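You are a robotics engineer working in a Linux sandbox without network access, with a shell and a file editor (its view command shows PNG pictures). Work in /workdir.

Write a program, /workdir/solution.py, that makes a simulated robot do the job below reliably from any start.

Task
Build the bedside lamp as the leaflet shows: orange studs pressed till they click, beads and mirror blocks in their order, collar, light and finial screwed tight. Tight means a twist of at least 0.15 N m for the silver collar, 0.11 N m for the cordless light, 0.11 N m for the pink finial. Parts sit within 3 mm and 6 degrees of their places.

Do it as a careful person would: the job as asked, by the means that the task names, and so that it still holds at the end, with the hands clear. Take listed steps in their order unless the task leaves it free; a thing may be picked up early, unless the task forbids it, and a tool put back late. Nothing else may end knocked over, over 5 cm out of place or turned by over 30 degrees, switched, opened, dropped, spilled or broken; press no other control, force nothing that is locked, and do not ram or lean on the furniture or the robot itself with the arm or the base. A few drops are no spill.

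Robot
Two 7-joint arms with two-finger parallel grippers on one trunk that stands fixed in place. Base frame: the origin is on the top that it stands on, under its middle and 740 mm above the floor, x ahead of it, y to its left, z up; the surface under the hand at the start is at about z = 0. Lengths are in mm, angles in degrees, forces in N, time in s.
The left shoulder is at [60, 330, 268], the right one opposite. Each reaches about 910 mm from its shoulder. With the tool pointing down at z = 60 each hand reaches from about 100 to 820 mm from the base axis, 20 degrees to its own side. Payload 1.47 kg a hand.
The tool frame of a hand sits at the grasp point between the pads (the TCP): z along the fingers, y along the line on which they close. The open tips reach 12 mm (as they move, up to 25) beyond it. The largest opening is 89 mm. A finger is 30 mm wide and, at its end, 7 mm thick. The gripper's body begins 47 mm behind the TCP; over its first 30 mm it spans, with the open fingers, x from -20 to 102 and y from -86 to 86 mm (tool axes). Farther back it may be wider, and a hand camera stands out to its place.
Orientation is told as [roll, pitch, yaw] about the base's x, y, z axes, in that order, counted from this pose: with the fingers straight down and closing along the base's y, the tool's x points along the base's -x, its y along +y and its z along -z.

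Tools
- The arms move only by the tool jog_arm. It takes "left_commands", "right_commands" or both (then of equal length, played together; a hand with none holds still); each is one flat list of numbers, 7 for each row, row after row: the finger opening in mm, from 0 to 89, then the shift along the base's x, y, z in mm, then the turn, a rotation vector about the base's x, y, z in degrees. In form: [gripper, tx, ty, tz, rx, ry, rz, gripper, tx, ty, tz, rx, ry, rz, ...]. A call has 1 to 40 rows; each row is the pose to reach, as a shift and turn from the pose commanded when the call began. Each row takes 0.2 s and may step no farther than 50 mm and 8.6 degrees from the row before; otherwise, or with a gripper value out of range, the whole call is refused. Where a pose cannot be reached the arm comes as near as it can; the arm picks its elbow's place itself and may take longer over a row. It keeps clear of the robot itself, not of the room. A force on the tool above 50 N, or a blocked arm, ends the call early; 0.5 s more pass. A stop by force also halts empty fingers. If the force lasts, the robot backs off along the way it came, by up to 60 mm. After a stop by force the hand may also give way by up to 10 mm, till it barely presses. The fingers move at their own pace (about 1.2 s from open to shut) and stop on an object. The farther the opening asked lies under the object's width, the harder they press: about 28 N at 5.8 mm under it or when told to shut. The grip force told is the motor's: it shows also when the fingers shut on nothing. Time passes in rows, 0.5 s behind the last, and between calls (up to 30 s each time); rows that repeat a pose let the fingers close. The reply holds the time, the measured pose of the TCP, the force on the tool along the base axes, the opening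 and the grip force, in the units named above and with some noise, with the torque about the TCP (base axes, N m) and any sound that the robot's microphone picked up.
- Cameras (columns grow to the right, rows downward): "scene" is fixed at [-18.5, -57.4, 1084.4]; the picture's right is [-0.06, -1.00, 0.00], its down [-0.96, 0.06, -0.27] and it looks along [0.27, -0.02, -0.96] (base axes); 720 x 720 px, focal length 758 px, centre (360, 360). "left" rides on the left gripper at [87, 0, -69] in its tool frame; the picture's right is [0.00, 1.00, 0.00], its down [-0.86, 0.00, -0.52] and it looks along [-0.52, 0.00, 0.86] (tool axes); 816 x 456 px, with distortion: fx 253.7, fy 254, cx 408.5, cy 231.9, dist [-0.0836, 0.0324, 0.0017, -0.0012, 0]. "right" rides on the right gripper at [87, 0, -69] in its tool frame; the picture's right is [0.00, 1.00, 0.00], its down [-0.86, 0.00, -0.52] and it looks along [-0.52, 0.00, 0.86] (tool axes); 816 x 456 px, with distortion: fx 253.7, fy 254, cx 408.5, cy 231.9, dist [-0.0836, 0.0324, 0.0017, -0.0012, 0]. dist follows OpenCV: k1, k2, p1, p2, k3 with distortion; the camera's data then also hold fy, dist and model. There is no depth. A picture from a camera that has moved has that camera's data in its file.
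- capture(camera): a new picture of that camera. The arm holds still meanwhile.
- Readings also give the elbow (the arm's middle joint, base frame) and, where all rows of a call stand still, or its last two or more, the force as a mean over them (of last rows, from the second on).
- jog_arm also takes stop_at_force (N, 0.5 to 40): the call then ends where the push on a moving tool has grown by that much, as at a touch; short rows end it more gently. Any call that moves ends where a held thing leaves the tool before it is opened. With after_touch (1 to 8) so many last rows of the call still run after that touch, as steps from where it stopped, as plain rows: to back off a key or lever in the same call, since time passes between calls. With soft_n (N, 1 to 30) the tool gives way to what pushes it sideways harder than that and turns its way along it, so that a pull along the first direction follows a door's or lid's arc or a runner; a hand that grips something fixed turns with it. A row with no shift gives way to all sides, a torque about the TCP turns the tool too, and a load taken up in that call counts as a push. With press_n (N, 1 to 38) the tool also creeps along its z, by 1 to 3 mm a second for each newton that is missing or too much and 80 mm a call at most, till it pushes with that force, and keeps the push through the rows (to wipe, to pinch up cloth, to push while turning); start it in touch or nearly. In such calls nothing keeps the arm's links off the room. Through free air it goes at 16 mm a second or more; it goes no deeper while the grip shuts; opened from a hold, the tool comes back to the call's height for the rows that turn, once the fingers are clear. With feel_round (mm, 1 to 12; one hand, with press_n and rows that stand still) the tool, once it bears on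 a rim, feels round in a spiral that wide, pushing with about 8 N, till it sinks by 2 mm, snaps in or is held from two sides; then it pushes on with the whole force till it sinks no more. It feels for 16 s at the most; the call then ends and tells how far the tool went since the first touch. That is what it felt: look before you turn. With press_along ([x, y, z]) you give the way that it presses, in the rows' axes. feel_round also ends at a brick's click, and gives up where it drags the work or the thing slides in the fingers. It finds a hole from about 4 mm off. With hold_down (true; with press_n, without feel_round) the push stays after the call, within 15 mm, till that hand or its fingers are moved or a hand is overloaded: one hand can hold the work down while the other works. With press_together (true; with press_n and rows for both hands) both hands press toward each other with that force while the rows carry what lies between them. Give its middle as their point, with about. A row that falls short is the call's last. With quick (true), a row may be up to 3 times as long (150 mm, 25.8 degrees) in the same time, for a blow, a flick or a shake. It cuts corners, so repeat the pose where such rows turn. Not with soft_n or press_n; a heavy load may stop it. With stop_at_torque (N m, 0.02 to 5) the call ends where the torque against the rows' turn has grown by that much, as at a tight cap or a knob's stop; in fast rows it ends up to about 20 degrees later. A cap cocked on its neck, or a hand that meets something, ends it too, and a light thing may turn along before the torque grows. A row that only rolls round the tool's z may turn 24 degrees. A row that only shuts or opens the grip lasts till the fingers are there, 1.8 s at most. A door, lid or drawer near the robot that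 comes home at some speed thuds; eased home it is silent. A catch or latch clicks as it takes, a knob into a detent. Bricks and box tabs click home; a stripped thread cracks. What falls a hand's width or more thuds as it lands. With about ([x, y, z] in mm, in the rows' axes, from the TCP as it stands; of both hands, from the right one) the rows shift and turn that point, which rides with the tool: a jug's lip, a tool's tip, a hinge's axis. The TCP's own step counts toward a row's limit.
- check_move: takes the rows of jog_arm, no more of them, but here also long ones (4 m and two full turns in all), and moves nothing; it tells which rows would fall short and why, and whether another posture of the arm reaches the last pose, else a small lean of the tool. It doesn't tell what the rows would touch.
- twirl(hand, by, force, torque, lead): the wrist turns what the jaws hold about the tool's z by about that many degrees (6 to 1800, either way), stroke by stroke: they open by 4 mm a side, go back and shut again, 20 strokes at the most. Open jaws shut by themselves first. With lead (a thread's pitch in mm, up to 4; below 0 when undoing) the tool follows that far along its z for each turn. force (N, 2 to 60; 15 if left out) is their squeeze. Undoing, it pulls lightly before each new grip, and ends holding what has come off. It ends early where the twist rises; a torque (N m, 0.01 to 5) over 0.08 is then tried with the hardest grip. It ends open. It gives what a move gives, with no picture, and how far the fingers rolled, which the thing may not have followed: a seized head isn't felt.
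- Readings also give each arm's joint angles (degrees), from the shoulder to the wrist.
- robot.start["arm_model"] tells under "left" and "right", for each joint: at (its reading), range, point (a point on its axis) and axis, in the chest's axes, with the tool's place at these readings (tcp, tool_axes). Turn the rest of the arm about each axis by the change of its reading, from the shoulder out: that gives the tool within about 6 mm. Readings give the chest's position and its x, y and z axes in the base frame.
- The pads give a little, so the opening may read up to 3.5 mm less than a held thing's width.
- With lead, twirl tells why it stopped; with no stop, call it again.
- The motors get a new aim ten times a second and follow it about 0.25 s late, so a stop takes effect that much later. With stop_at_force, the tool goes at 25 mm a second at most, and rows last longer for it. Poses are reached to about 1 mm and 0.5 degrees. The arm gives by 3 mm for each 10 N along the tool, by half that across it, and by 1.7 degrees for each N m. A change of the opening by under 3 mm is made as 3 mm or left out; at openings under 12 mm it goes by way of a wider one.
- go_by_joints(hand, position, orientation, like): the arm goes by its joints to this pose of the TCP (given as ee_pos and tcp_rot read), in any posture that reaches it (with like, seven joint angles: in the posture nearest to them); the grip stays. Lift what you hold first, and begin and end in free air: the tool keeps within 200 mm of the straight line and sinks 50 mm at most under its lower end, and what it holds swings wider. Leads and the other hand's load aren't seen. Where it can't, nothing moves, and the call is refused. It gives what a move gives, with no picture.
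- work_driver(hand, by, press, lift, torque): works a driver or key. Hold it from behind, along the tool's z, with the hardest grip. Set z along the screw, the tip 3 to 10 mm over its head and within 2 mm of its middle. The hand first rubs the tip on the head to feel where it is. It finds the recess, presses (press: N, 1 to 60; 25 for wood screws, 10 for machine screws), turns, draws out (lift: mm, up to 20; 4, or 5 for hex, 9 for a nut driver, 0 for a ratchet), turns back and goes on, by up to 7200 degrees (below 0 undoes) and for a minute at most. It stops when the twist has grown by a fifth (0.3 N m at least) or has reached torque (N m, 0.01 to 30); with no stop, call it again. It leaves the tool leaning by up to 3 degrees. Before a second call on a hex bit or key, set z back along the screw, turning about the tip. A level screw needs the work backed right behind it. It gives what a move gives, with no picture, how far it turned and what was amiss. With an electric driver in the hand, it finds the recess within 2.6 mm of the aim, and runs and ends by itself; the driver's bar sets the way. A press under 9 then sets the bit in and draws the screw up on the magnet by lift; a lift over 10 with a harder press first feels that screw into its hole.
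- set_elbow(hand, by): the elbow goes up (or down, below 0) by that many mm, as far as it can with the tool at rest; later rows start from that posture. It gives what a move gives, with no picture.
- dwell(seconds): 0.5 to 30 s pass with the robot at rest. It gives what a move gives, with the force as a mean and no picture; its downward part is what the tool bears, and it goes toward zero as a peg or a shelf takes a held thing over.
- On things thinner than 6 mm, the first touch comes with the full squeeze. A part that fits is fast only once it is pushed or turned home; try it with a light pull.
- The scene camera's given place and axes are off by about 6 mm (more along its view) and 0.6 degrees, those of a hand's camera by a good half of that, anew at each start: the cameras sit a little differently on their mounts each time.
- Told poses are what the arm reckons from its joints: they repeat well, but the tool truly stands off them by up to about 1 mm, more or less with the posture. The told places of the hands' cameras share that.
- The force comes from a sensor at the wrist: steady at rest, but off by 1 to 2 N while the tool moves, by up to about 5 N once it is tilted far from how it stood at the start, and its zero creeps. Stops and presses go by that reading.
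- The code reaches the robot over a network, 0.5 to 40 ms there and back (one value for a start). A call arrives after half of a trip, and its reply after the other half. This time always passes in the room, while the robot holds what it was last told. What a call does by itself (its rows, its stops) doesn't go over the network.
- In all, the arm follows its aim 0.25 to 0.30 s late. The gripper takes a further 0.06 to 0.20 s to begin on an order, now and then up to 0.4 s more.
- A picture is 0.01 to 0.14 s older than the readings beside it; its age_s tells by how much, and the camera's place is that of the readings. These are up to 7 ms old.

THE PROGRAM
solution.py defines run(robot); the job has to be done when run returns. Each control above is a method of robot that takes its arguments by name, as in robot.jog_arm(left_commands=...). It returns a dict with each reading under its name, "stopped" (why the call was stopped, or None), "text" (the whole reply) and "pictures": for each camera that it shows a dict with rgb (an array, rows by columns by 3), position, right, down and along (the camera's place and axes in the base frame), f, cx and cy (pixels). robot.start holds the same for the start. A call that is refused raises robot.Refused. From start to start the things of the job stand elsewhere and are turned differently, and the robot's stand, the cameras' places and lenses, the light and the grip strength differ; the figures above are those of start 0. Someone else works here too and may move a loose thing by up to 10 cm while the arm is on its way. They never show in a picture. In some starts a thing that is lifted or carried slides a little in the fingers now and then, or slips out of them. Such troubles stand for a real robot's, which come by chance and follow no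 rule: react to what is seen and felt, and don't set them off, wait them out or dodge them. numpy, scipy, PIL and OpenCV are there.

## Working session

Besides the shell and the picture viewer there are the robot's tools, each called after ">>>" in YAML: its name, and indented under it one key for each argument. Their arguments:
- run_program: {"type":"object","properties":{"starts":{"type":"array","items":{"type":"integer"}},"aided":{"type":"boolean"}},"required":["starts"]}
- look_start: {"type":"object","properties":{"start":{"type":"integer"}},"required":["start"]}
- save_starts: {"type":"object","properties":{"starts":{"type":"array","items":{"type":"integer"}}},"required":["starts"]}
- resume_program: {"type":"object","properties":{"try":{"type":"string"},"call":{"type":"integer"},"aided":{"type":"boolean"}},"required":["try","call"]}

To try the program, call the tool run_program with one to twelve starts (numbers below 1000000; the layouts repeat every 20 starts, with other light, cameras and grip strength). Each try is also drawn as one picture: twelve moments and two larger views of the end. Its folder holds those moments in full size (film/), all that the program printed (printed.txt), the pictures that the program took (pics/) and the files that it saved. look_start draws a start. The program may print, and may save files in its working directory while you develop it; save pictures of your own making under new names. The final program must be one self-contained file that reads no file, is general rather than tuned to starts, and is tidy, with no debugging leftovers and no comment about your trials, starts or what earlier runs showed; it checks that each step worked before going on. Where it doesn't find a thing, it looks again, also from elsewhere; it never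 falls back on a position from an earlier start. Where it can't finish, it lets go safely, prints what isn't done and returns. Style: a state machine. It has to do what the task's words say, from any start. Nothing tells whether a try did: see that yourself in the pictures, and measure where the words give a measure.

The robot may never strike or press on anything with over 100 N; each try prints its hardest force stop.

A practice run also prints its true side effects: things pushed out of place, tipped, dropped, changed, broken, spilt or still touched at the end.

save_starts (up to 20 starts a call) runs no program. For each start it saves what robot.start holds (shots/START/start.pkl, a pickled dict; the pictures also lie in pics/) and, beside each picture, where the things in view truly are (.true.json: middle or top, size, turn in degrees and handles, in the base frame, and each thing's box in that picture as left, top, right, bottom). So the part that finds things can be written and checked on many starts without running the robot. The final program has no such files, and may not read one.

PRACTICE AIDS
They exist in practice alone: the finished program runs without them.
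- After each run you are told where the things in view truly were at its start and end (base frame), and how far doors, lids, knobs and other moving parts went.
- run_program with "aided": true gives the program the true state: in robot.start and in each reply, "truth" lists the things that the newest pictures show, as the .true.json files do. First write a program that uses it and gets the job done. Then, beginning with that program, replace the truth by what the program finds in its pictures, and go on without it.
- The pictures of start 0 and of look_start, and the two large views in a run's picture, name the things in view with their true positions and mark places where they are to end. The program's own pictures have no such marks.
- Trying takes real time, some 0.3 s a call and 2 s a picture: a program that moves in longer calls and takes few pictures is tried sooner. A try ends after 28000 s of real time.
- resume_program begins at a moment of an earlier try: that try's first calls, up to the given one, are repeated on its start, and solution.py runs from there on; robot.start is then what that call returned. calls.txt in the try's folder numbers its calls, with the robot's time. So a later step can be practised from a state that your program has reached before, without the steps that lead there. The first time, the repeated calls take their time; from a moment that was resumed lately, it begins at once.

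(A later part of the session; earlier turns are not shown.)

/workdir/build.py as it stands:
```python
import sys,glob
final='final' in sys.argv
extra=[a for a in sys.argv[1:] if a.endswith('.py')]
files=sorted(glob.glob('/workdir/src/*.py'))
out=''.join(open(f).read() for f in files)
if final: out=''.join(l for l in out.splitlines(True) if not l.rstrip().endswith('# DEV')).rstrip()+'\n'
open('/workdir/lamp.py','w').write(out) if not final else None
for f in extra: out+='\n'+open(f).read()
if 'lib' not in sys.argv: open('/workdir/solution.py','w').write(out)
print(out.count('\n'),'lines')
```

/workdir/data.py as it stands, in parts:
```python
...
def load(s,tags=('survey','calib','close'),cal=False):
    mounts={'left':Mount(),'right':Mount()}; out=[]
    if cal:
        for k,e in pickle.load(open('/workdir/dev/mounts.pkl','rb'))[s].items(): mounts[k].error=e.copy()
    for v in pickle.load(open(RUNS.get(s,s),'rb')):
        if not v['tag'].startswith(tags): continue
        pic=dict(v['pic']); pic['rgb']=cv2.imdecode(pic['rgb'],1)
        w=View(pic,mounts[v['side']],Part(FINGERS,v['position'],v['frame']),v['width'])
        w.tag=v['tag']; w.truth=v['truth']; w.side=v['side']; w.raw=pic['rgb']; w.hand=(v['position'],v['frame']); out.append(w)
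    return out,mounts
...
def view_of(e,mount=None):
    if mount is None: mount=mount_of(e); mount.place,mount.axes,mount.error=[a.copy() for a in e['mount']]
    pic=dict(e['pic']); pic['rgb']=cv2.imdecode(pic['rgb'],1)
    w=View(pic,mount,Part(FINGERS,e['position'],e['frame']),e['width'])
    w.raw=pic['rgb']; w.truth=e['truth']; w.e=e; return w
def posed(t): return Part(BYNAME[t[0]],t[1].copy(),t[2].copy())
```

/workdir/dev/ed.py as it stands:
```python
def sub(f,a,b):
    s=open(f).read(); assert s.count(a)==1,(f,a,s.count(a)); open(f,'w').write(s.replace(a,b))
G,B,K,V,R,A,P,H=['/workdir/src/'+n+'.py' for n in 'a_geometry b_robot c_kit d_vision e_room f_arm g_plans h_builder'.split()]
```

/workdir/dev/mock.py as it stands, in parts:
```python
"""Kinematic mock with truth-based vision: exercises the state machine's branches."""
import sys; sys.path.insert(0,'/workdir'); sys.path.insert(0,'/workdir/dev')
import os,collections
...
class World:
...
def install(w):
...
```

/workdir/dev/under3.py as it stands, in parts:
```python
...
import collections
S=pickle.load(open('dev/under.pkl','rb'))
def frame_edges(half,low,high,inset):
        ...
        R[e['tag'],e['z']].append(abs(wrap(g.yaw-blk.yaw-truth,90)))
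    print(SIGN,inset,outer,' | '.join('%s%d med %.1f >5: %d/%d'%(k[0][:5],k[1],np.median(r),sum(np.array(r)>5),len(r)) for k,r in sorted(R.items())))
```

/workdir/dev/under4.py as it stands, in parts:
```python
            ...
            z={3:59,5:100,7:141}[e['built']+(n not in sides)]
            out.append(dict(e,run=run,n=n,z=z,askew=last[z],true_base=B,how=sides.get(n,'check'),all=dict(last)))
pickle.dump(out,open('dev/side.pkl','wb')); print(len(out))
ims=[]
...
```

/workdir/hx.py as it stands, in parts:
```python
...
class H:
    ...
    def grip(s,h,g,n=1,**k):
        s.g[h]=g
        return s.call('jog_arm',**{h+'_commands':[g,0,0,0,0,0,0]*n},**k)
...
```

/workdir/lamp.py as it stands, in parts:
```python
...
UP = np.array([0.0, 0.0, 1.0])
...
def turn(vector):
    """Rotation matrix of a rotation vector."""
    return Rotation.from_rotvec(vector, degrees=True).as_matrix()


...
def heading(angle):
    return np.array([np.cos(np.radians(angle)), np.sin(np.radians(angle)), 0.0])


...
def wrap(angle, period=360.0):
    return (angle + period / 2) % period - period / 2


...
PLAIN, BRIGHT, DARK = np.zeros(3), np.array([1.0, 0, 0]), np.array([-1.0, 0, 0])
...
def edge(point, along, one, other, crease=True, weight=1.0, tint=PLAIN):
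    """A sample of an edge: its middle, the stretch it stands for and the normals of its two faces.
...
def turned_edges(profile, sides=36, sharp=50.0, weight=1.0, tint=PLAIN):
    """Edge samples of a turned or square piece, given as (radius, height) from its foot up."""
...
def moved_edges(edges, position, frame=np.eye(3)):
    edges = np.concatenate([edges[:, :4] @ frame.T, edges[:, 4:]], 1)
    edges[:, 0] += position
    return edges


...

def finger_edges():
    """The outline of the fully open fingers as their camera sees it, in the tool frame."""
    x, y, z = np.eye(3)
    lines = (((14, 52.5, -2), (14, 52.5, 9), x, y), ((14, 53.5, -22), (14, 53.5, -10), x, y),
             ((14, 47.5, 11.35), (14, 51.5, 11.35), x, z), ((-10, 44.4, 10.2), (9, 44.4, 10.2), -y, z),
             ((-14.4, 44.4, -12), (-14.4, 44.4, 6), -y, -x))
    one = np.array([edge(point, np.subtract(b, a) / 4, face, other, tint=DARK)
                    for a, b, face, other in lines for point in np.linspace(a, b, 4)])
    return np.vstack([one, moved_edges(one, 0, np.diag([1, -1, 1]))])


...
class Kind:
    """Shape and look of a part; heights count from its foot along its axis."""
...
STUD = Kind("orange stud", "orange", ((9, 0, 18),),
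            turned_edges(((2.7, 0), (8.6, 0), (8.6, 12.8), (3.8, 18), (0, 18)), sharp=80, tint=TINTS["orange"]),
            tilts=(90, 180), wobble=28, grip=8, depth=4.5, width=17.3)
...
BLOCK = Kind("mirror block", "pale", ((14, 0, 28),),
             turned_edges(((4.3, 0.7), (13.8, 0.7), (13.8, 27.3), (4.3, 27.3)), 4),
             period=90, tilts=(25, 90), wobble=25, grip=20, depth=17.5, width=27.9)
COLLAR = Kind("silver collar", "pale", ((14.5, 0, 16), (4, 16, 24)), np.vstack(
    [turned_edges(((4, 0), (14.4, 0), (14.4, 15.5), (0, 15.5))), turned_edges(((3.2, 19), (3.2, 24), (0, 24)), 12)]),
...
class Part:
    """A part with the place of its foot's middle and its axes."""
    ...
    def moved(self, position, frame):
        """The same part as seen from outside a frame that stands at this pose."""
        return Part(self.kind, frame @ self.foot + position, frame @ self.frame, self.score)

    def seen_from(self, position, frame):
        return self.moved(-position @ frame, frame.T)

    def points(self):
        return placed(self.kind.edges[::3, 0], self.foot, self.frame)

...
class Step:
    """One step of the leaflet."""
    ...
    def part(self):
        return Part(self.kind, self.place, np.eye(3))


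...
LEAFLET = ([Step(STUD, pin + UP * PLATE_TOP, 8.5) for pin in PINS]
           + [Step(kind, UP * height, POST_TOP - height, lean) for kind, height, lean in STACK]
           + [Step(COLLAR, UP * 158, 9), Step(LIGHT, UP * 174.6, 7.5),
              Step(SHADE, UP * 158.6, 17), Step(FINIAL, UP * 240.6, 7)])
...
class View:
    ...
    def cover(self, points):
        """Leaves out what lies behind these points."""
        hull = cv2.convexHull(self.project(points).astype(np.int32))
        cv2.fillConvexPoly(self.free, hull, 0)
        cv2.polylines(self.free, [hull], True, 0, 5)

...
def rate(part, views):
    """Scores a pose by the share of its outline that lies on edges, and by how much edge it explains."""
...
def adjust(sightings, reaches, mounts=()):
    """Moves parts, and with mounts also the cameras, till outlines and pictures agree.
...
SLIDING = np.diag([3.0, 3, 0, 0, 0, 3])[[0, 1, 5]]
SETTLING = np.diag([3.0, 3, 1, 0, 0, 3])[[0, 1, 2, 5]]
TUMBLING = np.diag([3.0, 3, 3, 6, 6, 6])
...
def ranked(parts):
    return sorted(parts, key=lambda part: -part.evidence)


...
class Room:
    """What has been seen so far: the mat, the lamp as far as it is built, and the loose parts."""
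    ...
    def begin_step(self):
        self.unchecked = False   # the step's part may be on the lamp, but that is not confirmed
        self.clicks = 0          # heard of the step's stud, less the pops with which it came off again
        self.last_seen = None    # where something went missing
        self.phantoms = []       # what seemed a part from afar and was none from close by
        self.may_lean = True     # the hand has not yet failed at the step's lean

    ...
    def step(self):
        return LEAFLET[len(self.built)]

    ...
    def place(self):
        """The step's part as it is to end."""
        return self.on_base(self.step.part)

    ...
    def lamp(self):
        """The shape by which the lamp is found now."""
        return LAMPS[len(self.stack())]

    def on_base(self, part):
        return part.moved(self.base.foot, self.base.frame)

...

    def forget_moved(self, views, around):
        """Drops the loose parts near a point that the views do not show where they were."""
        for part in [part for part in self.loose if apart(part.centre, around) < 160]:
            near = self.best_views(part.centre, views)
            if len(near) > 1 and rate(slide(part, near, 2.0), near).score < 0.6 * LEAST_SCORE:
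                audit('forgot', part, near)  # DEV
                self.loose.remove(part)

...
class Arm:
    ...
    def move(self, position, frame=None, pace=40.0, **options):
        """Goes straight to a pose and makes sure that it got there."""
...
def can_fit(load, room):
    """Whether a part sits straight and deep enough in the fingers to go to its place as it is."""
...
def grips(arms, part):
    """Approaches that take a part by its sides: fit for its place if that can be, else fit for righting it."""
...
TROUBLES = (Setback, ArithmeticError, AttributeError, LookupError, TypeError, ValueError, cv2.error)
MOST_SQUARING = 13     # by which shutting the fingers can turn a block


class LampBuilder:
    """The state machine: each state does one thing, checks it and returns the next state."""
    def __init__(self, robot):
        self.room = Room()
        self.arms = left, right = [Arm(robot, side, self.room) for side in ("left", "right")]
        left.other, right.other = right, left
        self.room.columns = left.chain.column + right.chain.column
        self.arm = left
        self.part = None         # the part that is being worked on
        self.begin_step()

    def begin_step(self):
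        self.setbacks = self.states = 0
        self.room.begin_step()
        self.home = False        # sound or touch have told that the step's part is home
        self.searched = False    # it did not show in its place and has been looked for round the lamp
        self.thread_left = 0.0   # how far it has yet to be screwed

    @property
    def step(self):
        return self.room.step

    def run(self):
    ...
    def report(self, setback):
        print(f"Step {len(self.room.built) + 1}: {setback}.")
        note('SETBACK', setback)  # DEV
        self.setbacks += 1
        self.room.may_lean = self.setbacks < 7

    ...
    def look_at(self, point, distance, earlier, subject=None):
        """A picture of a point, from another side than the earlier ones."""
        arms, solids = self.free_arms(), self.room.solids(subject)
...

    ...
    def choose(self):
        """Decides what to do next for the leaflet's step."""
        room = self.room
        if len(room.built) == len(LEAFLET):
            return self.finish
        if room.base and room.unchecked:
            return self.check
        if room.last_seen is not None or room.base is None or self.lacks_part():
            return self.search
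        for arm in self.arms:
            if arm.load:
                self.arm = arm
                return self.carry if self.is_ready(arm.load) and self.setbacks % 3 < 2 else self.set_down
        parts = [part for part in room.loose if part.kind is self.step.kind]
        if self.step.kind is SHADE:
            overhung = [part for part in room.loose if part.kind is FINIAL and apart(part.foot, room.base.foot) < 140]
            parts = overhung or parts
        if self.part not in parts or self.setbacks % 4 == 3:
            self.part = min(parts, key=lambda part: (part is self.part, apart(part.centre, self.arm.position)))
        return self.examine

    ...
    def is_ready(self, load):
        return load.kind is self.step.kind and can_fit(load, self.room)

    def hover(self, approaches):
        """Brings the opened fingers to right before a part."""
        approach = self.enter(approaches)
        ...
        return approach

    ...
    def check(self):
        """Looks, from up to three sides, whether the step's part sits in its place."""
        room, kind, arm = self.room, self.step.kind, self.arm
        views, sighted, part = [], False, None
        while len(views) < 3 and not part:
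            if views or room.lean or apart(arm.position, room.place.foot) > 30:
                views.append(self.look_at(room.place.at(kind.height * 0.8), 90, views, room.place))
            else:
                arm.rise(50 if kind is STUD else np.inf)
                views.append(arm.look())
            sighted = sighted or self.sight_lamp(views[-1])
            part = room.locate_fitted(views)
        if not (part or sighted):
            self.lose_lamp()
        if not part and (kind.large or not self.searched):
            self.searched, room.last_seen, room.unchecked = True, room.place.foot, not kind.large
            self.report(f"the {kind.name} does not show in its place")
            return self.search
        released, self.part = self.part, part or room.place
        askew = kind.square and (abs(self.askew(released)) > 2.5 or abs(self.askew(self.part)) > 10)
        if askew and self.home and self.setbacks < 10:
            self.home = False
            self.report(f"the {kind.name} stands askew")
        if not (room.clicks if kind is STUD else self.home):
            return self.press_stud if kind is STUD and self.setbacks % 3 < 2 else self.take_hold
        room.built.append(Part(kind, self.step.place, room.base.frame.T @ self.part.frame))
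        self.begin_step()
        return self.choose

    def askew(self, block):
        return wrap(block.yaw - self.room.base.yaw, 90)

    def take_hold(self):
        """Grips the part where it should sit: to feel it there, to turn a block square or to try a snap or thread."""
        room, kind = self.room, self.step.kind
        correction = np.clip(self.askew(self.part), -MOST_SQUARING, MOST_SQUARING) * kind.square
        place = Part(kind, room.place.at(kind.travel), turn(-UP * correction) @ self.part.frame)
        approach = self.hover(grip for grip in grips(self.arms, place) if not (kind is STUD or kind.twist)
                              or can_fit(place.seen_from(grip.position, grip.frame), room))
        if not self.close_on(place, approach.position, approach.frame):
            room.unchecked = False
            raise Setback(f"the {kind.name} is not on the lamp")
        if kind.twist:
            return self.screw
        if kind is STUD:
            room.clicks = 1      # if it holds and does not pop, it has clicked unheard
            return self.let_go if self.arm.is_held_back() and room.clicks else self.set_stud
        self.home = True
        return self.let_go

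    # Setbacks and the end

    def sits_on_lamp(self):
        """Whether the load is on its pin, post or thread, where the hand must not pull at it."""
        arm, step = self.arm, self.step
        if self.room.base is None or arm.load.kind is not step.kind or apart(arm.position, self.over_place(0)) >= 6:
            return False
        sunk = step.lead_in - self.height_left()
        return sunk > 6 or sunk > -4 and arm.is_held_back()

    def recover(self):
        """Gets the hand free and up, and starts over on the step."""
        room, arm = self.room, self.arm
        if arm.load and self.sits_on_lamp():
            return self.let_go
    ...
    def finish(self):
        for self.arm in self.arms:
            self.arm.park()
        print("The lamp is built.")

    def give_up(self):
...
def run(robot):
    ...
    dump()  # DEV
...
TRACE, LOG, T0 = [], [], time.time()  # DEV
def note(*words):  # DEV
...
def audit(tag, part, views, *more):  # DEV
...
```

View /workdir/pics/m.png

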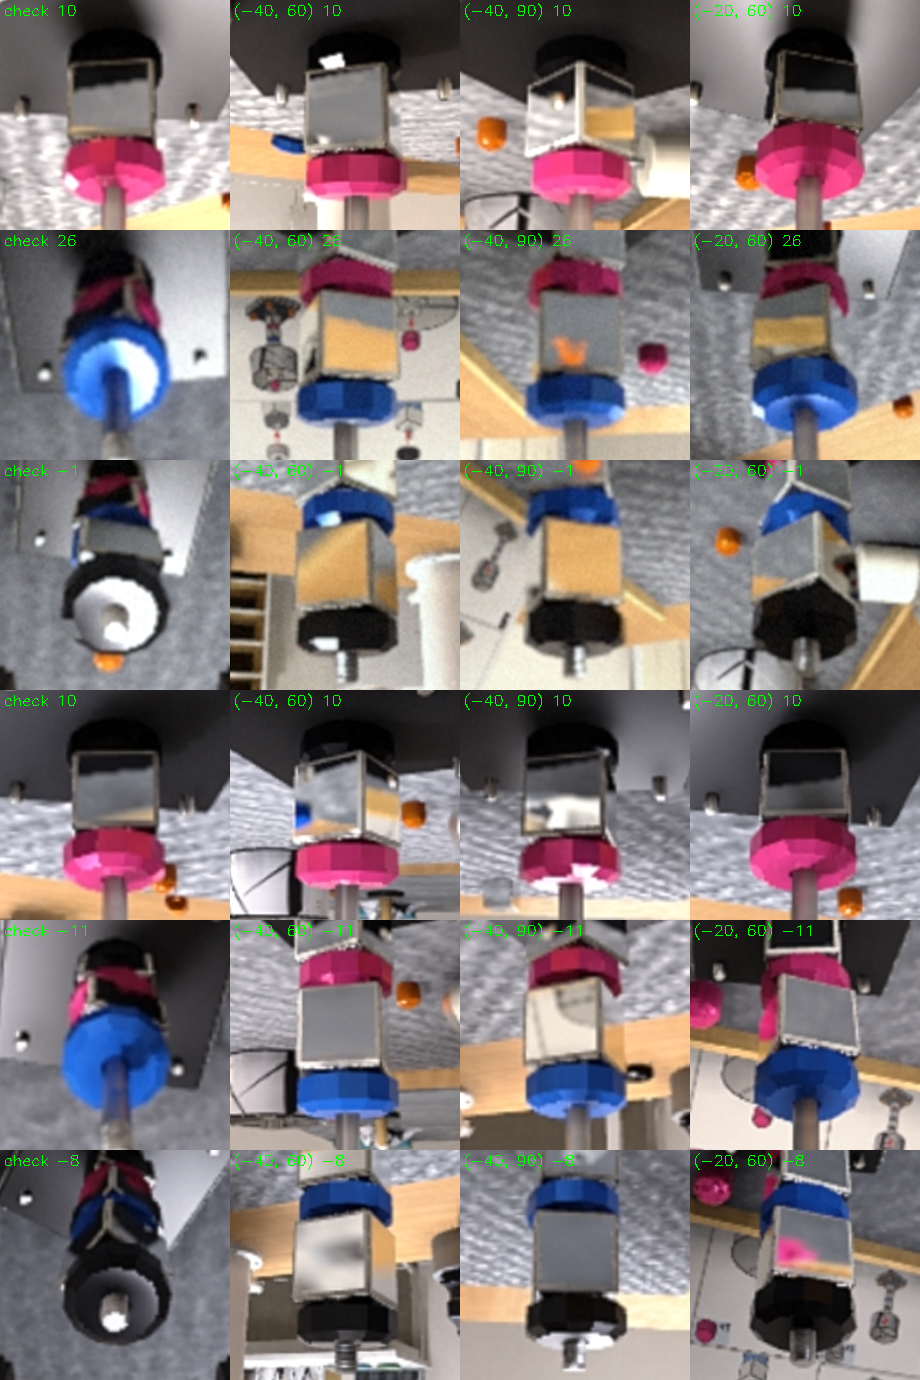

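```bash
cd /workdir; export OMP_NUM_THREADS=1 OPENBLAS_NUM_THREADS=1; cat > dev/under5.py <<'EOF'
import sys; sys.path.insert(0,'/workdir')
from data import *
import collections
S=pickle.load(open('dev/side.pkl','rb'))
def frame_edges(half,low,high,inset,tint):
    rows=[]; a=half-inset
    for angle in range(0,360,90):
        n,s=heading(angle),heading(angle+90)
        c=[n*half+s*x+UP*z for x,z in ((-a,low+inset),(a,low+inset),(a,high-inset),(-a,high-inset))]
        for p,q in zip(c,c[1:]+c[:1]):
            rows+=[edge(p+(q-p)*(i+.5)/6,(q-p)/6,n,n,True,1.0,tint) for i in range(6)]
    return np.array(rows)
G=[]
for i in range(0,len(S),4):
    g=S[i:i+4]; assert g[0]['how']=='check'; e=g[1]; b=e['base']; k={59:5,100:7,141:9}[e['z']]
    blk=LEAFLET[k].part.moved(b[1],b[2]); bd=LEAFLET[k+1].part.moved(b[1],b[2]); vs=[]
    for x in g:
        v=view_of(x); v.cover(bd.points()); del v.e; x['pic']=None; vs.append(v)
    G.append((e,vs,blk,wrap(e['true_base']['yaw']+e['askew']-blk.yaw,90)))
sq=turned_edges(((14,0),(14,28)),4)
models={'plain':BLOCK.edges,'sides':turned_edges(((0,.7),(13.8,.7),(13.8,27.3),(0,27.3)),4),'plain+in':np.vstack([BLOCK.edges,frame_edges(14,0,28,2,PLAIN)]),'plain+in signed':np.vstack([BLOCK.edges,frame_edges(14,0,28,2.2,BRIGHT)])}
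for name,ed in models.items():
    K=Kind('f','pale',BLOCK.blocks,ed,period=90)
    for use in ((0,),(1,),(2,),(3,),(0,2),(0,3),(1,2),(2,3),(0,2,3)):
        r=[]
        for e,vs,blk,truth in G:
            views=[vs[i] for i in use]
            gs=ranked(rate(Part(K,blk.foot,turn(UP*a)@blk.frame),views) for a in range(0,90,5))[:3]
            for g in gs: adjust([(g,views,SLIDING*[1/3,1/3,1,1,1,1])],(3,2,2,2)); rate(g,views)
            g=ranked(gs)[0]; r.append(wrap(g.yaw-blk.yaw-truth,90))
        r=np.abs(r); print(name,use,'med %.1f'%np.median(r),np.sort(r)[-6:].round(1),flush=True)
EOF
time python3 dev/under5.py
```

```text
plain (0,) med 1.8 [ 7.3  9.7 10.5 13.8 27.4 28.7]
plain (1,) med 2.8 [ 6.   6.8  7.7  8.1 12.1 31.8]
plain (2,) med 2.4 [ 7.6  7.9  7.9  7.9 11.1 15. ]
plain (3,) med 1.3 [ 3.4  3.7  4.2  5.9  7.2 11.5]
plain (0, 2) med 2.6 [ 5.4  5.9  6.3  6.6 12.1 14.9]
plain (0, 3) med 1.3 [3.6 4.1 4.3 5.3 5.4 9.3]
plain (1, 2) med 2.6 [ 4.5  4.7  8.1  9.5 11.4 29.7]
plain (2, 3) med 0.9 [ 3.2  3.3  3.5  4.1 11.6 15.3]
plain (0, 2, 3) med 1.2 [ 3.6  3.8  4.5  5.2  5.9 15.1]
sides (0,) med 1.8 [ 7.3  9.7 10.5 13.8 27.4 28.7]
sides (1,) med 2.8 [ 6.   6.8  7.7  8.1 12.1 31.8]
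sides (2,) med 2.4 [ 7.6  7.9  7.9  7.9 11.1 15. ]
sides (3,) med 1.3 [ 3.4  3.7  4.2  5.9  7.2 11.5]
sides (0, 2) med 2.6 [ 5.4  5.9  6.3  6.6 12.1 14.9]
sides (0, 3) med 1.3 [3.6 4.1 4.3 5.3 5.4 9.3]
sides (1, 2) med 2.6 [ 4.5  4.7  8.1  9.5 11.4 29.7]
sides (2, 3) med 0.9 [ 3.2  3.3  3.5  4.1 11.6 15.3]
sides (0, 2, 3) med 1.2 [ 3.6  3.8  4.5  5.2  5.9 15.1]
plain+in (0,) med 1.0 [2.7 3.1 3.8 4.4 5.  5.2]
plain+in (1,) med 0.8 [1.5 1.7 1.9 3.1 5.6 9.4]
plain+in (2,) med 0.8 [2.1 2.2 2.8 3.2 4.4 4.6]
plain+in (3,) med 1.1 [ 2.   2.1  3.6  4.   5.4 14.4]
plain+in (0, 2) med 0.7 [1.7 2.1 2.6 4.1 4.5 6.9]
plain+in (0, 3) med 0.9 [1.9 2.3 2.4 3.2 3.7 5.7]
plain+in (1, 2) med 0.8 [ 1.6  2.1  2.7  3.6  4.8 10.5]
plain+in (2, 3) med 1.1 [ 2.5  4.1  4.2  4.3  4.7 13.1]
plain+in (0, 2, 3) med 0.7 [1.7 1.8 2.1 3.4 3.6 4.1]
plain+in signed (0,) med 0.8 [2.2 2.6 2.8 3.5 5.  7.8]
plain+in signed (1,) med 4.6 [ 7.1  7.2  8.2  8.6  9.4 11.6]
plain+in signed (2,) med 2.2 [ 7.5  8.   8.1  8.2  8.3 15. ]
plain+in signed (3,) med 0.7 [1.6 1.8 1.9 2.3 2.4 3. ]
plain+in signed (0, 2) med 1.3 [5.4 5.5 6.1 7.  8.2 9.7]
plain+in signed (0, 3) med 0.7 [1.7 1.8 1.9 2.  2.2 3. ]
plain+in signed (1, 2) med 3.8 [6.2 6.6 6.6 7.1 8.6 8.7]
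plain+in signed (2, 3) med 1.0 [2.  3.6 3.7 4.4 8.1 8.8]
plain+in signed (0, 2, 3) med 0.7 [1.7 1.9 3.2 3.4 3.6 3.6]
real	0m43.267s
user	0m41.571s
sys	0m0.922s
```

```bash
cd /workdir; export OMP_NUM_THREADS=1 OPENBLAS_NUM_THREADS=1; cat > dev/under6.py <<'EOF'
import sys; sys.path.insert(0,'/workdir')
from data import *
import collections
S=[e for e in pickle.load(open('dev/under.pkl','rb')) if e['tag']!='carry' or e['z']>59]
def frame_edges(half,low,high,inset,tint):
    rows=[]; a=half-inset
    for angle in range(0,360,90):
        n,s=heading(angle),heading(angle+90)
        c=[n*half+s*x+UP*z for x,z in ((-a,low+inset),(a,low+inset),(a,high-inset),(-a,high-inset))]
        for p,q in zip(c,c[1:]+c[:1]):
            rows+=[edge(p+(q-p)*(i+.5)/6,(q-p)/6,n,n,True,1.0,tint) for i in range(6)]
    return np.array(rows)
G=[]
for e in S:
    v=view_of(e); b=e['base']; k={59:5,100:7,141:9}[e['z']]
    blk=LEAFLET[k].part.moved(b[1],b[2]); bd=LEAFLET[k+1].part.moved(b[1],b[2])
    if e['load']: v.cover(posed(e['load']).moved(e['position'],e['frame']).points())
    v.cover(bd.points()); del v.e,v.raw,v.rgb; e['pic']=None; G.append((e,v,blk,wrap(e['true_base']['yaw']+e['askew']-blk.yaw,90)))
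print('base yaw err',np.percentile([abs(wrap(t-e['askew'],90)) for e,v,b,t in G],[50,90,100]))
models={'plain+in':np.vstack([BLOCK.edges,frame_edges(14,0,28,2,PLAIN)]),'plain+in signed':np.vstack([BLOCK.edges,frame_edges(14,0,28,2.2,BRIGHT)])}
for name,ed in models.items():
  for ways in (SLIDING*[1/3,1/3,1,1,1,1],SLIDING):
    K=Kind('f','pale',BLOCK.blocks,ed,period=90); R=collections.defaultdict(list)
    for e,v,blk,truth in G:
        gs=ranked(rate(Part(K,blk.foot,turn(UP*a)@blk.frame),[v]) for a in range(0,90,5))[:3]
        for g in gs: adjust([(g,[v],ways)],(3,2,2,2)); rate(g,[v])
        g=ranked(gs)[0]; R[e['tag'],e['z']].append((wrap(g.yaw-blk.yaw,90),truth,e['askew']))
    print(name,ways[0,0])
    for k,r in sorted(R.items()):
        r=np.array(r); err=np.abs(wrap(r[:,0]-r[:,1],90)); pos=np.abs(r[:,2])>6
        print('   ',k,len(r),'med %.1f'%np.median(err),np.sort(err)[-4:].round(1),'alarms',(np.abs(r[~pos,0])>4.5).sum(),'missed %d/%d'%((np.abs(r[pos,0])<=4.5).sum(),pos.sum()),flush=True)
EOF
time python3 dev/under6.py
```

```text
base yaw err [0.3 0.7 1.5]
plain+in 1.0
    ('carry', 100) 47 med 1.8 [13.  14.4 23.3 32.5] alarms 13 missed 0/4
    ('carry', 141) 44 med 0.9 [6.3 6.5 6.8 7.7] alarms 6 missed 0/6
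    ('check', 59) 32 med 2.2 [19.5 20.7 40.4 43.6] alarms 11 missed 0/6
    ('check', 100) 45 med 1.2 [ 6.4  7.   7.8 44. ] alarms 8 missed 0/4
    ('check', 141) 44 med 0.9 [4.8 5.6 6.3 7.2] alarms 4 missed 0/1
    ('look_from', 59) 33 med 1.6 [ 5.4  5.9  8.9 11. ] alarms 5 missed 0/0
plain+in 3.0
    ('carry', 100) 47 med 2.0 [13.7 14.1 19.4 25.2] alarms 16 missed 0/4
    ('carry', 141) 44 med 0.9 [6.2 6.5 6.9 7.5] alarms 5 missed 0/6
    ('check', 59) 32 med 2.1 [21.1 21.8 24.7 42.1] alarms 11 missed 0/6
    ('check', 100) 45 med 1.5 [ 6.4  7.1  7.2 39.6] alarms 8 missed 0/4
    ('check', 141) 44 med 0.8 [6.2 6.4 6.8 7.8] alarms 4 missed 0/1
    ('look_from', 59) 33 med 1.6 [ 5.5  6.1  8.9 11. ] alarms 5 missed 0/0
plain+in signed 1.0
    ('carry', 100) 47 med 1.0 [ 6.5  6.7 10.2 20.6] alarms 9 missed 0/4
    ('carry', 141) 44 med 0.7 [ 3.6  3.7 11.9 27.1] alarms 1 missed 0/6
    ('check', 59) 32 med 1.0 [ 8.5  9.8 21.5 36.7] alarms 8 missed 0/6
    ('check', 100) 45 med 0.8 [3.  3.4 3.5 4.6] alarms 1 missed 0/4
    ('check', 141) 44 med 0.8 [3.8 5.6 5.9 7.5] alarms 3 missed 0/1
    ('look_from', 59) 33 med 1.6 [ 7.6  8.8  9.2 13.4] alarms 5 missed 0/0
plain+in signed 3.0
    ('carry', 100) 47 med 1.3 [ 5.9  5.9 20.8 31.1] alarms 9 missed 0/4
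    ('carry', 141) 44 med 0.7 [ 3.5  9.9 14.6 27.2] alarms 2 missed 0/6
    ('check', 59) 32 med 1.5 [ 9.8 21.2 23.5 36.8] alarms 9 missed 0/6
    ('check', 100) 45 med 0.9 [3.7 4.2 4.7 4.7] alarms 1 missed 0/4
    ('check', 141) 44 med 0.9 [ 3.8  5.7  7.5 22.4] alarms 3 missed 0/1
    ('look_from', 59) 33 med 1.6 [ 7.6  8.9 12.2 13.6] alarms 5 missed 0/0
real	0m25.847s
user	0m23.707s
sys	0m1.541s
```

```bash
cd /workdir; export OMP_NUM_THREADS=1 OPENBLAS_NUM_THREADS=1; cat > /tmp/e2.py <<'EOF'
import sys; sys.path.insert(0,'/workdir/dev')
from ed import *
sub(K,'''def finger_edges():''','''def mirror_edges(half, inner):
    """Where the mirror on each side of a cube meets its pale frame."""
    x, y, z = np.eye(3)
    rim = np.array([edge(x * half + y * along - z * inner, y * inner / 3, x, x, tint=BRIGHT)
                    for along in np.linspace(-inner, inner, 13)[1::2]])
    return np.vstack([moved_edges(rim, UP * half, turn(z * side) @ turn(x * angle))
                      for side, angle in product(range(0, 360, 90), repeat=2)])


def finger_edges():''')
sub(K,'''COLLAR = Kind(''','''FRAMED_BLOCK = Kind(BLOCK.name, "pale", BLOCK.blocks, np.vstack([BLOCK.edges, mirror_edges(14, 11.8)]), period=90)
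COLLAR = Kind(''')
sub(V,'''SETTLING = ''','''SWIVELLING = np.diag([1.0, 1, 0, 0, 0, 3])[[0, 1, 5]]
SETTLING = ''')
sub(R,'''    def forget_moved(''','''    def locate_covered(self, views):
        """The block that lies under the step's part."""
        block = self.on_base(self.built[-1])
        for view in views:
            view.cover(self.place.points())
        turned = [Part(FRAMED_BLOCK, block.foot, turn(UP * angle) @ block.frame) for angle in range(0, 90, 5)]
        guesses = ranked(rate(guess, views) for guess in turned)[:3]
        for guess in guesses:
            adjust([(guess, views, SWIVELLING)], (3, 2, 2, 2))
        audit('covered', ranked(rate(guess, views) for guess in guesses)[0], views, 'askew %.1f' % wrap(ranked(guesses)[0].yaw - self.base.yaw, 90))  # DEV
        return ranked(rate(guess, views) for guess in guesses)[0]

    def forget_moved(''')
sub(H,'''MOST_SQUARING = 13     # by which shutting the fingers can turn a block
''','''MOST_SQUARING = 13     # by which shutting the fingers can turn a block
MOST_SPINS = 4         # times that a bead is taken off again for the block under it
''')
sub(H,'''        self.part = None         # the part that is being worked on
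''','''        self.part = None         # the part that is being worked on
        self.spins = 0           # how often a block has been found askew under its bead
''')
sub(H,'''        self.thread_left = 0.0   # how far it has yet to be screwed
''','''        self.thread_left = 0.0   # how far it has yet to be screwed
        self.undoing = False     # it has to come off again, for the block under it stands askew
''')
sub(H,'''self.setbacks % 3 < 2 else self.set_down
        parts = ''','''self.setbacks % 3 < 2 else self.set_down
        if self.undoing:
            return self.step_back
        parts = ''')
sub(H,'''        return load.kind is self.step.kind and can_fit(load, self.room)
''','''        return load.kind is self.step.kind and not self.undoing and can_fit(load, self.room)
''')
sub(H,'''else self.take_hold
        room.built.append(''','''else self.take_hold
        if room.lies_on_block and self.is_block_spun(views[-1:]):
            self.report(f"the block under the {kind.name} stands askew")
            self.undoing, self.spins = True, self.spins + 1
            if self.spins <= MOST_SPINS:
                return self.take_hold
        room.built.append(''')
sub(H,'''    def take_hold(self):
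        """Grips the part where it should sit: to feel it there, to turn a block square or to try a snap or thread."""
''','''    def is_block_spun(self, views):
        """Looks, from up to three sides, whether the block under the step's part stands askew."""
        while True:
            block = self.room.locate_covered(views)
            spun = abs(self.askew(block)) > 4.5
            if not spun or len(views) == 3:
                return spun
            views.append(self.look_at(block.centre, 60, views))

    def take_hold(self):
        """Grips the part where it should sit: to feel, square or take it off, or to try its snap or thread."""
''')
sub(H,'''        approach = self.hover(grip for grip in grips(self.arms, place) if not (kind is STUD or kind.twist)
                              or can_fit(place.seen_from(grip.position, grip.frame), room))
''','''        any_grip = not (kind is STUD or kind.twist or self.undoing)
        approach = self.hover(grip for grip in grips(self.arms, place) if any_grip
                              or grip.way_out[2] > 0.99 and can_fit(place.seen_from(grip.position, grip.frame), room))
''')
sub(H,'''        self.home = True
        return self.let_go

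''','''        self.home = True
        return self.take_off if self.undoing else self.let_go

    def take_off(self):
        """Draws the held bead off the post."""
        self.room.unchecked = False
        self.arm.move(self.arm.position + UP * (self.step.lead_in + 8), pace=4.0, stop_at_force=10)
        return self.set_down

    def step_back(self):
        """Goes back to the step of the block that has been laid bare."""
        self.part = self.room.on_base(self.room.built.pop())
        self.begin_step()
        self.room.unchecked = True
        return self.check

''')
sub(H,'''        print("The lamp is built.")
''','''        print("The lamp is built." + " Not done: squaring a mirror block." * (self.spins > MOST_SPINS))
''')
EOF
python3 /tmp/e2.py; python3 build.py lib; python3 - <<'EOF'
import sys; sys.path.insert(0,'/workdir')
from lamp import *
def frame_edges(half,low,high,inset,tint):
    rows=[]; a=half-inset
    for angle in range(0,360,90):
        n,s=heading(angle),heading(angle+90)
        c=[n*half+s*x+UP*z for x,z in ((-a,low+inset),(a,low+inset),(a,high-inset),(-a,high-inset))]
        for p,q in zip(c,c[1:]+c[:1]):
            rows+=[edge(p+(q-p)*(i+.5)/6,(q-p)/6,n,n,True,1.0,tint) for i in range(6)]
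    return np.array(rows)
print(np.abs(frame_edges(14,0,28,2.2,BRIGHT)-mirror_edges(14,11.8)).max())
EOF
grep -n "take_hold\|is_same(without" src/*.py | head
```

```text
1994 lines
7.105427357601002e-15
src/e_room.py:96:        parts = [part for part in self.parts() if not part.is_same(without)]
src/h_builder.py:463:            return self.press_stud if kind is STUD and self.setbacks % 3 < 2 else self.take_hold
src/h_builder.py:468:                return self.take_hold
src/h_builder.py:485:    def take_hold(self):
```

```bash
cd /workdir; export OMP_NUM_THREADS=1 OPENBLAS_NUM_THREADS=1; cat > dev/skew.py <<'EOF'
import os
START=int(os.getcwd().split('start')[-1]) if 'start' in os.getcwd() else 0
RNG=np.random.default_rng(START)
for k,a in zip((5,7,9),RNG.permutation([7,-8,14,-25,36,45,-42])): LEAFLET[k].skew=float(a)
Step.part=property(lambda s: Part(s.kind,s.place,turn(UP*getattr(s,'skew',0))))
_askew=LampBuilder.askew
LampBuilder.askew=lambda self,block: 0.0 if getattr(self.step,'skew',0) else _askew(self,block)
_choose=LampBuilder.choose
def choose(self):
    n=len(self.room.built)
    if n and getattr(LEAFLET[n-1],'skew',0): note('SKEWED',n-1,LEAFLET[n-1].skew); LEAFLET[n-1].skew=0
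    if n>=11: return self.finish
    if time.time()-T0>8000: return self.give_up
    return _choose(self)
LampBuilder.choose=choose
EOF
cat > /tmp/mh2.py <<'EOF'
import sys; sys.path.insert(0,'/workdir/dev'); sys.path.insert(0,'/workdir')
import mock,os,lamp,time
from lamp import *
for s in map(int,sys.argv[2:]):
    os.makedirs('/tmp/mh_start%d'%s,exist_ok=True); os.chdir('/tmp/mh_start%d'%s); lamp.TRACE.clear()
    w=mock.World(s,float(sys.argv[1])); mock.install(w)
    def covered(room,views):
        b=room.on_base(room.built[-1]); return Part(FRAMED_BLOCK,b.foot,turn(UP*20*(w.r.random()<.8))@room.base.frame)
    Room.locate_covered=covered
    print('==',s); lamp.T0=time.time(); lamp.LampBuilder(w).run(); print('on',len(w.on),flush=True)
EOF
(timeout 560 python3 /tmp/mh2.py 0.0 3 5 8 > /tmp/a.txt 2>&1 &  timeout 560 python3 /tmp/mh2.py 0.04 1 6 9 > /tmp/b.txt 2>&1; wait); grep -v "tight" /tmp/a.txt /tmp/b.txt | cut -c8-110; grep -l CRASH /tmp/mh_start*/trace.txt; grep -E "^STATE" /tmp/mh_start3/trace.txt | awk '{printf "%s%s ",$2,$3}' | cut -c1-2500
```

```text
txt:== 3
txt:Step 7: the block under the pink bead stands askew.
txt:Step 7: the block under the pink bead stands askew.
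txt:Step 9: the block under the blue bead stands askew.
txt:Step 9: the block under the blue bead stands askew.
txt:The lamp is built.
txt:on 15
txt:== 5
txt:Step 9: the block under the blue bead stands askew.
txt:The lamp is built.
txt:on 15
txt:== 8
txt:Step 7: the block under the pink bead stands askew.
txt:Step 9: the block under the blue bead stands askew.
txt:Step 9: the block under the blue bead stands askew.
txt:Step 9: the block under the blue bead stands askew.
txt:Step 11: the block under the black bead stands askew.
txt:The lamp is built. Not done: squaring a mirror block.
txt:on 15
txt:== 1
txt:Step 1: the kit does not show.
txt:Step 1: the orange stud does not show in its place.
txt:Step 1: the orange stud does not show in its place.
txt:Step 1: the stud is not on its pin.
txt:Step 1: the orange stud is not where it was.
txt:Step 1: the orange stud does not show in its place.
txt:Step 1: the stud is not on its pin.
txt:Step 1: the orange stud is not where it was.
txt:Step 1: the orange stud does not show in its place.
txt:Step 1: the stud is not on its pin.
txt:Step 1: the orange stud is not where it was.
txt:Step 1: the orange stud is not on the lamp.
txt:Step 1: the stud is not on its pin.
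txt:Step 1: the stud is not on its pin.
txt:Step 1: the orange stud is not on the lamp.
txt:Not done: orange stud, orange stud, orange stud, orange stud, black bead, mirror block, pink bead, 
txt:on 0
txt:== 6
txt:Step 1: the orange stud has slid in the fingers.
txt:Step 4: the orange stud slipped out of the fingers.
txt:Step 4: the orange stud does not show in its place.
txt:Step 4: the orange stud does not show in its place.
txt:Step 4: the stud is not on its pin.
txt:Step 4: the orange stud is not where it was.
txt:Step 4: the orange stud does not show in its place.
txt:Step 4: the orange stud is not where it was.
txt:Step 4: the orange stud is not where it was.
txt:Step 4: the orange stud is not on the lamp.
txt:Step 4: the stud is not on its pin.
txt:Step 4: the stud is not on its pin.
txt:Step 4: the orange stud is not on the lamp.
txt:Step 4: go_by_joints was refused.
txt:Step 4: the stud is not on its pin.
txt:Step 4: the orange stud is not on the lamp.
txt:Not done: orange stud, black bead, mirror block, pink bead, mirror block, blue bead, mirror block, 
txt:on 3
txt:== 9
txt:Step 9: the block under the blue bead stands askew.
txt:Step 9: the blue bead does not show in its place.
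txt:Step 10: the mirror block has slid in the fingers.
txt:The lamp is built.
txt:on 15
survey0 choose0 examine0 pick0 carry0 set_stud0 let_go0 check0 choose1 examine1 pick1 carry1 set_stud1 let_go1 check1 choose2 examine2 pick2 set_down2 choose2 examine2 pick2 carry2 set_stud2 let_go2 check2 choose3 examine3 pick3 set_down3 choose3 examine3 pick3 carry3 set_stud3 let_go3 check3 choose4 examine4 pick4 carry4 slide_on4 let_go4 check4 choose5 examine5 pick5 carry5 slide_on5 let_go5 check5 take_hold5 let_go5 check5 choose6 examine6 pick6 carry6 slide_on6 let_go6 check6 take_hold6 take_off6 set_down6 choose6 step_back6 check5 take_hold5 let_go5 check5 choose6 examine6 pick6 carry6 slide_on6 let_go6 check6 take_hold6 take_off6 set_down6 choose6 step_back6 check5 take_hold5 let_go5 check5 choose6 examine6 pick6 carry6 slide_on6 let_go6 check6 choose7 examine7 pick7 carry7 slide_on7 let_go7 check7 take_hold7 let_go7 check7 choose8 examine8 pick8 carry8 slide_on8 let_go8 check8 take_hold8 take_off8 set_down8 choose8 step_back8 check7 take_hold7 let_go7 check7 choose8 examine8 pick8 carry8 slide_on8 let_go8 check8 take_hold8 take_off8 set_down8 choose8 step_back8 check7 take_hold7 let_go7 check7 choose8 examine8 pick8 carry8 slide_on8 let_go8 check8 choose9 examine9 pick9 carry9 slide_on9 let_go9 check9 choose10 examine10 pick10 carry10 slide_on10 let_go10 check10 choose11 examine11 pick11 carry11 start_thread11 screw11 check11 take_hold11 screw11 check11 choose12 examine12 pick12 set_down12 choose12 examine12 pick12 carry12 start_thread12 screw12 check12 take_hold12 screw12 check12 choose13 examine13 pick13 set_down13 choose13 examine13 pick13 set_down13 choose13 examine13 pick13 carry13 slide_on13 let_go13 check13 choose14 examine14 pick14 carry14 start_thread14 screw14 check14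 take_hold14 screw14 check14 choose15 finish15 
```

```bash
cd /workdir; grep -vE "^      \. . go_by" /tmp/mh_start1/trace.txt | awk '/STATE choose/{p=1} p' | cut -c1-170 | head -90
```

```text
STATE choose 0 sb 1 t 3 84
STATE examine 0 sb 1 t 3 84
   way in refused [ 352. -103.  149.] [ 38. -19.  -0. 136.   0.  64. -22.]
      . r jog_a  [ 352. -103.  149.] [  0   0 -40] F [0 0 0] w 89.0    
      . r jog_a  [ 352. -103.  232.] [  0   0 -40] F [0 0 0] w 89.0    
      . r jog_a  [ 384.1 -114.7  113. ] [  0 -20 160] F [0 0 0] w 89.0    
STATE pick 0 sb 1 t 3 90
      . r jog_a  [ 426.2 -130.   236. ] [  0 -20 160] F [0 0 0] w 89.0    
      . r jog_a  [ 352.  -103.    83.5] [   0    0 -165] F [0 0 0] w 31.3    
   grip [ 0.   0.  20.5] [ 0.  0. -1.] opening 31.3 cost 1.5
      . r jog_a {'stop_at_force': 10} [ 352.  -103.    38.5] [   0    0 -165] F [0 0 0] w 31.3    
      . r jog_a  [ 352.  -103.    38.5] [   0    0 -165] F [0 0 0] w 17.3    
      . r jog_a  [ 352.  -103.   235.5] [   0    0 -165] F [0 0 0] w 17.3    
STATE carry 0 sb 1 t 6 96
      . r jog_a {'stop_at_force': 8} [405.6  24.   99. ] [  0   0 -72] F [0 0 0] w 17.3    
      . r jog_a {'stop_at_force': 8} [405.6  24.   77. ] [  0   0 -72] F [0 0 0] w 17.3    
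STATE set_stud 0 sb 1 t 6 99
      . r jog_a {'press_n': 30, 'feel_round': 3, 'press_along': [0, 0, -1]} [405.6  24.   -3. ] [  0   0 -72] F [0 0 0] w 17.3    
    left -63.5 off 0.0
STATE let_go 0 sb 1 t 6 100
      . r jog_a  [405.6  24.   -3. ] [  0   0 -72] F [0 0 0] w 31.3    
STATE check 0 sb 1 t 6 101
      . r jog_a  [405.6  24.   47. ] [  0   0 -72] F [0 0 0] w 31.3    
      . r jog_a  [405.6  24.  232. ] [  0   0 -72] F [0 0 0] w 31.3    
      . r jog_a  [405.6  24.  136.4] [  0   0 140] F [0 0 0] w 89.0    
      . r jog_a  [405.6  24.  232. ] [  0   0 140] F [0 0 0] w 89.0    
   way in refused [429.  44. 131.] [ 44.  39.   0.  58.   1. 102.   4.]
      . r jog_a  [390.2  -2.7 131. ] [  0 -20  60] F [0 0 0] w 89.0    
SETBACK the orange stud does not show in its place
STATE search 0 sb 2 t 6 109
      . r jog_a  [371.1 -35.8 236. ] [  0 -20  60] F [0 0 0] w 89.0    
    refused go_by_joints no [ 42.5 -20.8  -1.3 142.9   9.3  39.3 155. ] [45.68813407270143, 4.293156211228393, 0.0007370207194516928, 109.85433413848223, 0.00093751120974
   travel failed go_by_joints was refused
      . r jog_a  [405.6  24.  240. ] [  0   0 120] F [0 0 0] w 89.0    
      . r jog_a  [345.3  74.5 226.1] [  0 -20 -40] F [0 0 0] w 89.0    
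      . r jog_a  [342.6  76.8 236. ] [  0 -20 -40] F [0 0 0] w 89.0    
      . r jog_a  [465.8  74.5 226.1] [   0  -20 -140] F [0 0 0] w 89.0    
STATE examine 0 sb 2 t 7 117
      . r jog_a  [468.6  76.8 236. ] [   0  -20 -140] F [0 0 0] w 89.0    
      . r jog_a  [405.6  24.  149. ] [  0   0 160] F [0 0 0] w 89.0    
      . r jog_a  [405.6  24.  232. ] [  0   0 160] F [0 0 0] w 89.0    
      . r jog_a  [405.6  24.  119. ] [  0   0 -20] F [0 0 0] w 89.0    
STATE pick 0 sb 2 t 7 123
STATE examine 0 sb 2 t 8 123
      . r jog_a  [405.6  24.  232. ] [  0   0 -20] F [0 0 0] w 89.0    
   way in refused [428. -40. 161.] [  38.   -0.    0.  117.    0.   64. -102.]
      . r jog_a  [428.  -40.  160.9] [  0   0 100] F [0 0 0] w 89.0    
      . r jog_a  [428. -40. 232.] [  0   0 100] F [0 0 0] w 89.0    
      . r jog_a  [428.  -40.  130.9] [   0    0 -100] F [0 0 0] w 89.0    
STATE pick 0 sb 2 t 9 130
      . r jog_a  [428. -40. 232.] [   0    0 -100] F [0 0 0] w 89.0    
      . r jog_a  [421.5 -62.5  83.2] [  0 -10  74] F [0 0 0] w 53.5    
   grip [-9.  -0.   8.9] [ 1.  -0.  -0.2] opening 53.5 cost 12.7
      . r jog_a {'stop_at_force': 10} [421.5 -62.5  38.2] [  0 -10  74] F [0 0 0] w 53.5    
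      . r jog_a  [421.5 -62.5  38.2] [  0 -10  74] F [0 0 0] w 39.5    
      . r jog_a  [421.5 -62.5 235.2] [  0 -10  74] F [0 0 0] w 39.5    
STATE set_down 0 sb 2 t 12 136
      . r jog_a  [ 327.4 -144.7   85.4] [  0  80 120] F [0 0 0] w 39.5    
      . r jog_a {'stop_at_force': 4} [ 327.4 -144.7   58.9] [  0  80 120] F [0 0 0] w 39.5    
      . r jog_a  [ 327.4 -144.7   58.9] [  0  80 120] F [0 0 0] w 53.5    
   set down [ 331. -151.   37.] tilt 0
      . r jog_a  [ 327.4 -144.7  248.3] [  0  80 120] F [0 0 0] w 53.5    
STATE choose 0 sb 2 t 24 142
STATE examine 0 sb 2 t 24 142
      . r jog_a  [ 214.7 -105.2  141.2] [   0  -20 -100] F [0 0 0] w 89.0    
      . r jog_a  [220.7 -71.2 236. ] [   0  -20 -100] F [0 0 0] w 89.0    
      . r jog_a  [ 239.1 -160.7  113. ] [  0 -20 160] F [0 0 0] w 89.0    
STATE pick 0 sb 2 t 24 148
      . r jog_a  [ 281.2 -176.   236. ] [  0 -20 160] F [0 0 0] w 89.0    
      . l jog_a  [ 207.  -149.    83.5] [   0    0 -150] F [0 0 0] w 31.3    
   grip [ 0.   0.  20.5] [ 0.  0. -1.] opening 31.3 cost 2.0
      . l jog_a {'stop_at_force': 10} [ 207.  -149.    38.5] [   0    0 -150] F [0 0 0] w 31.3    
      . l jog_a  [ 207.  -149.    38.5] [   0    0 -150] F [0 0 0] w 17.3    
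      . l jog_a  [ 207.  -149.   235.5] [   0    0 -150] F [0 0 0] w 17.3    
STATE carry 0 sb 2 t 27 156
      . l jog_a {'stop_at_force': 8} [405.6  24.   99. ] [  0   0 104] F [0 0 0] w 17.3    
      . l jog_a {'stop_at_force': 8} [405.6  24.   77. ] [  0   0 104] F [0 0 0] w 17.3    
STATE set_stud 0 sb 2 t 27 159
      . l jog_a {'press_n': 30, 'feel_round': 3, 'press_along': [0, 0, -1]} [405.6  24.   -3. ] [  0   0 104] F [0 0 0] w 17.3    
    left -63.5 off 0.0
STATE let_go 0 sb 2 t 27 160
      . l jog_a  [405.6  24.   -3. ] [  0   0 104] F [0 0 0] w 31.3    
STATE check 0 sb 2 t 27 161
      . l jog_a  [405.6  24.   47. ] [  0   0 104] F [0 0 0] w 31.3    
      . l jog_a  [405.6  24.  232. ] [  0   0 104] F [0 0 0] w 31.3    
      . l jog_a  [429.1  43.7 131. ] [   0  -20 -140] F [0 0 0] w 89.0    
      . l jog_a  [458.4  68.3 236. ] [   0  -20 -140] F [0 0 0] w 89.0    
      . l jog_a  [405.6  24.  136.4] [  0   0 -20] F [0 0 0] w 89.0    
SETBACK the orange stud does not show in its place
STATE search 0 sb 3 t 27 168
```

```bash
cd /workdir; python3 build.py dev/skew.py
```

```text
2010 lines
```

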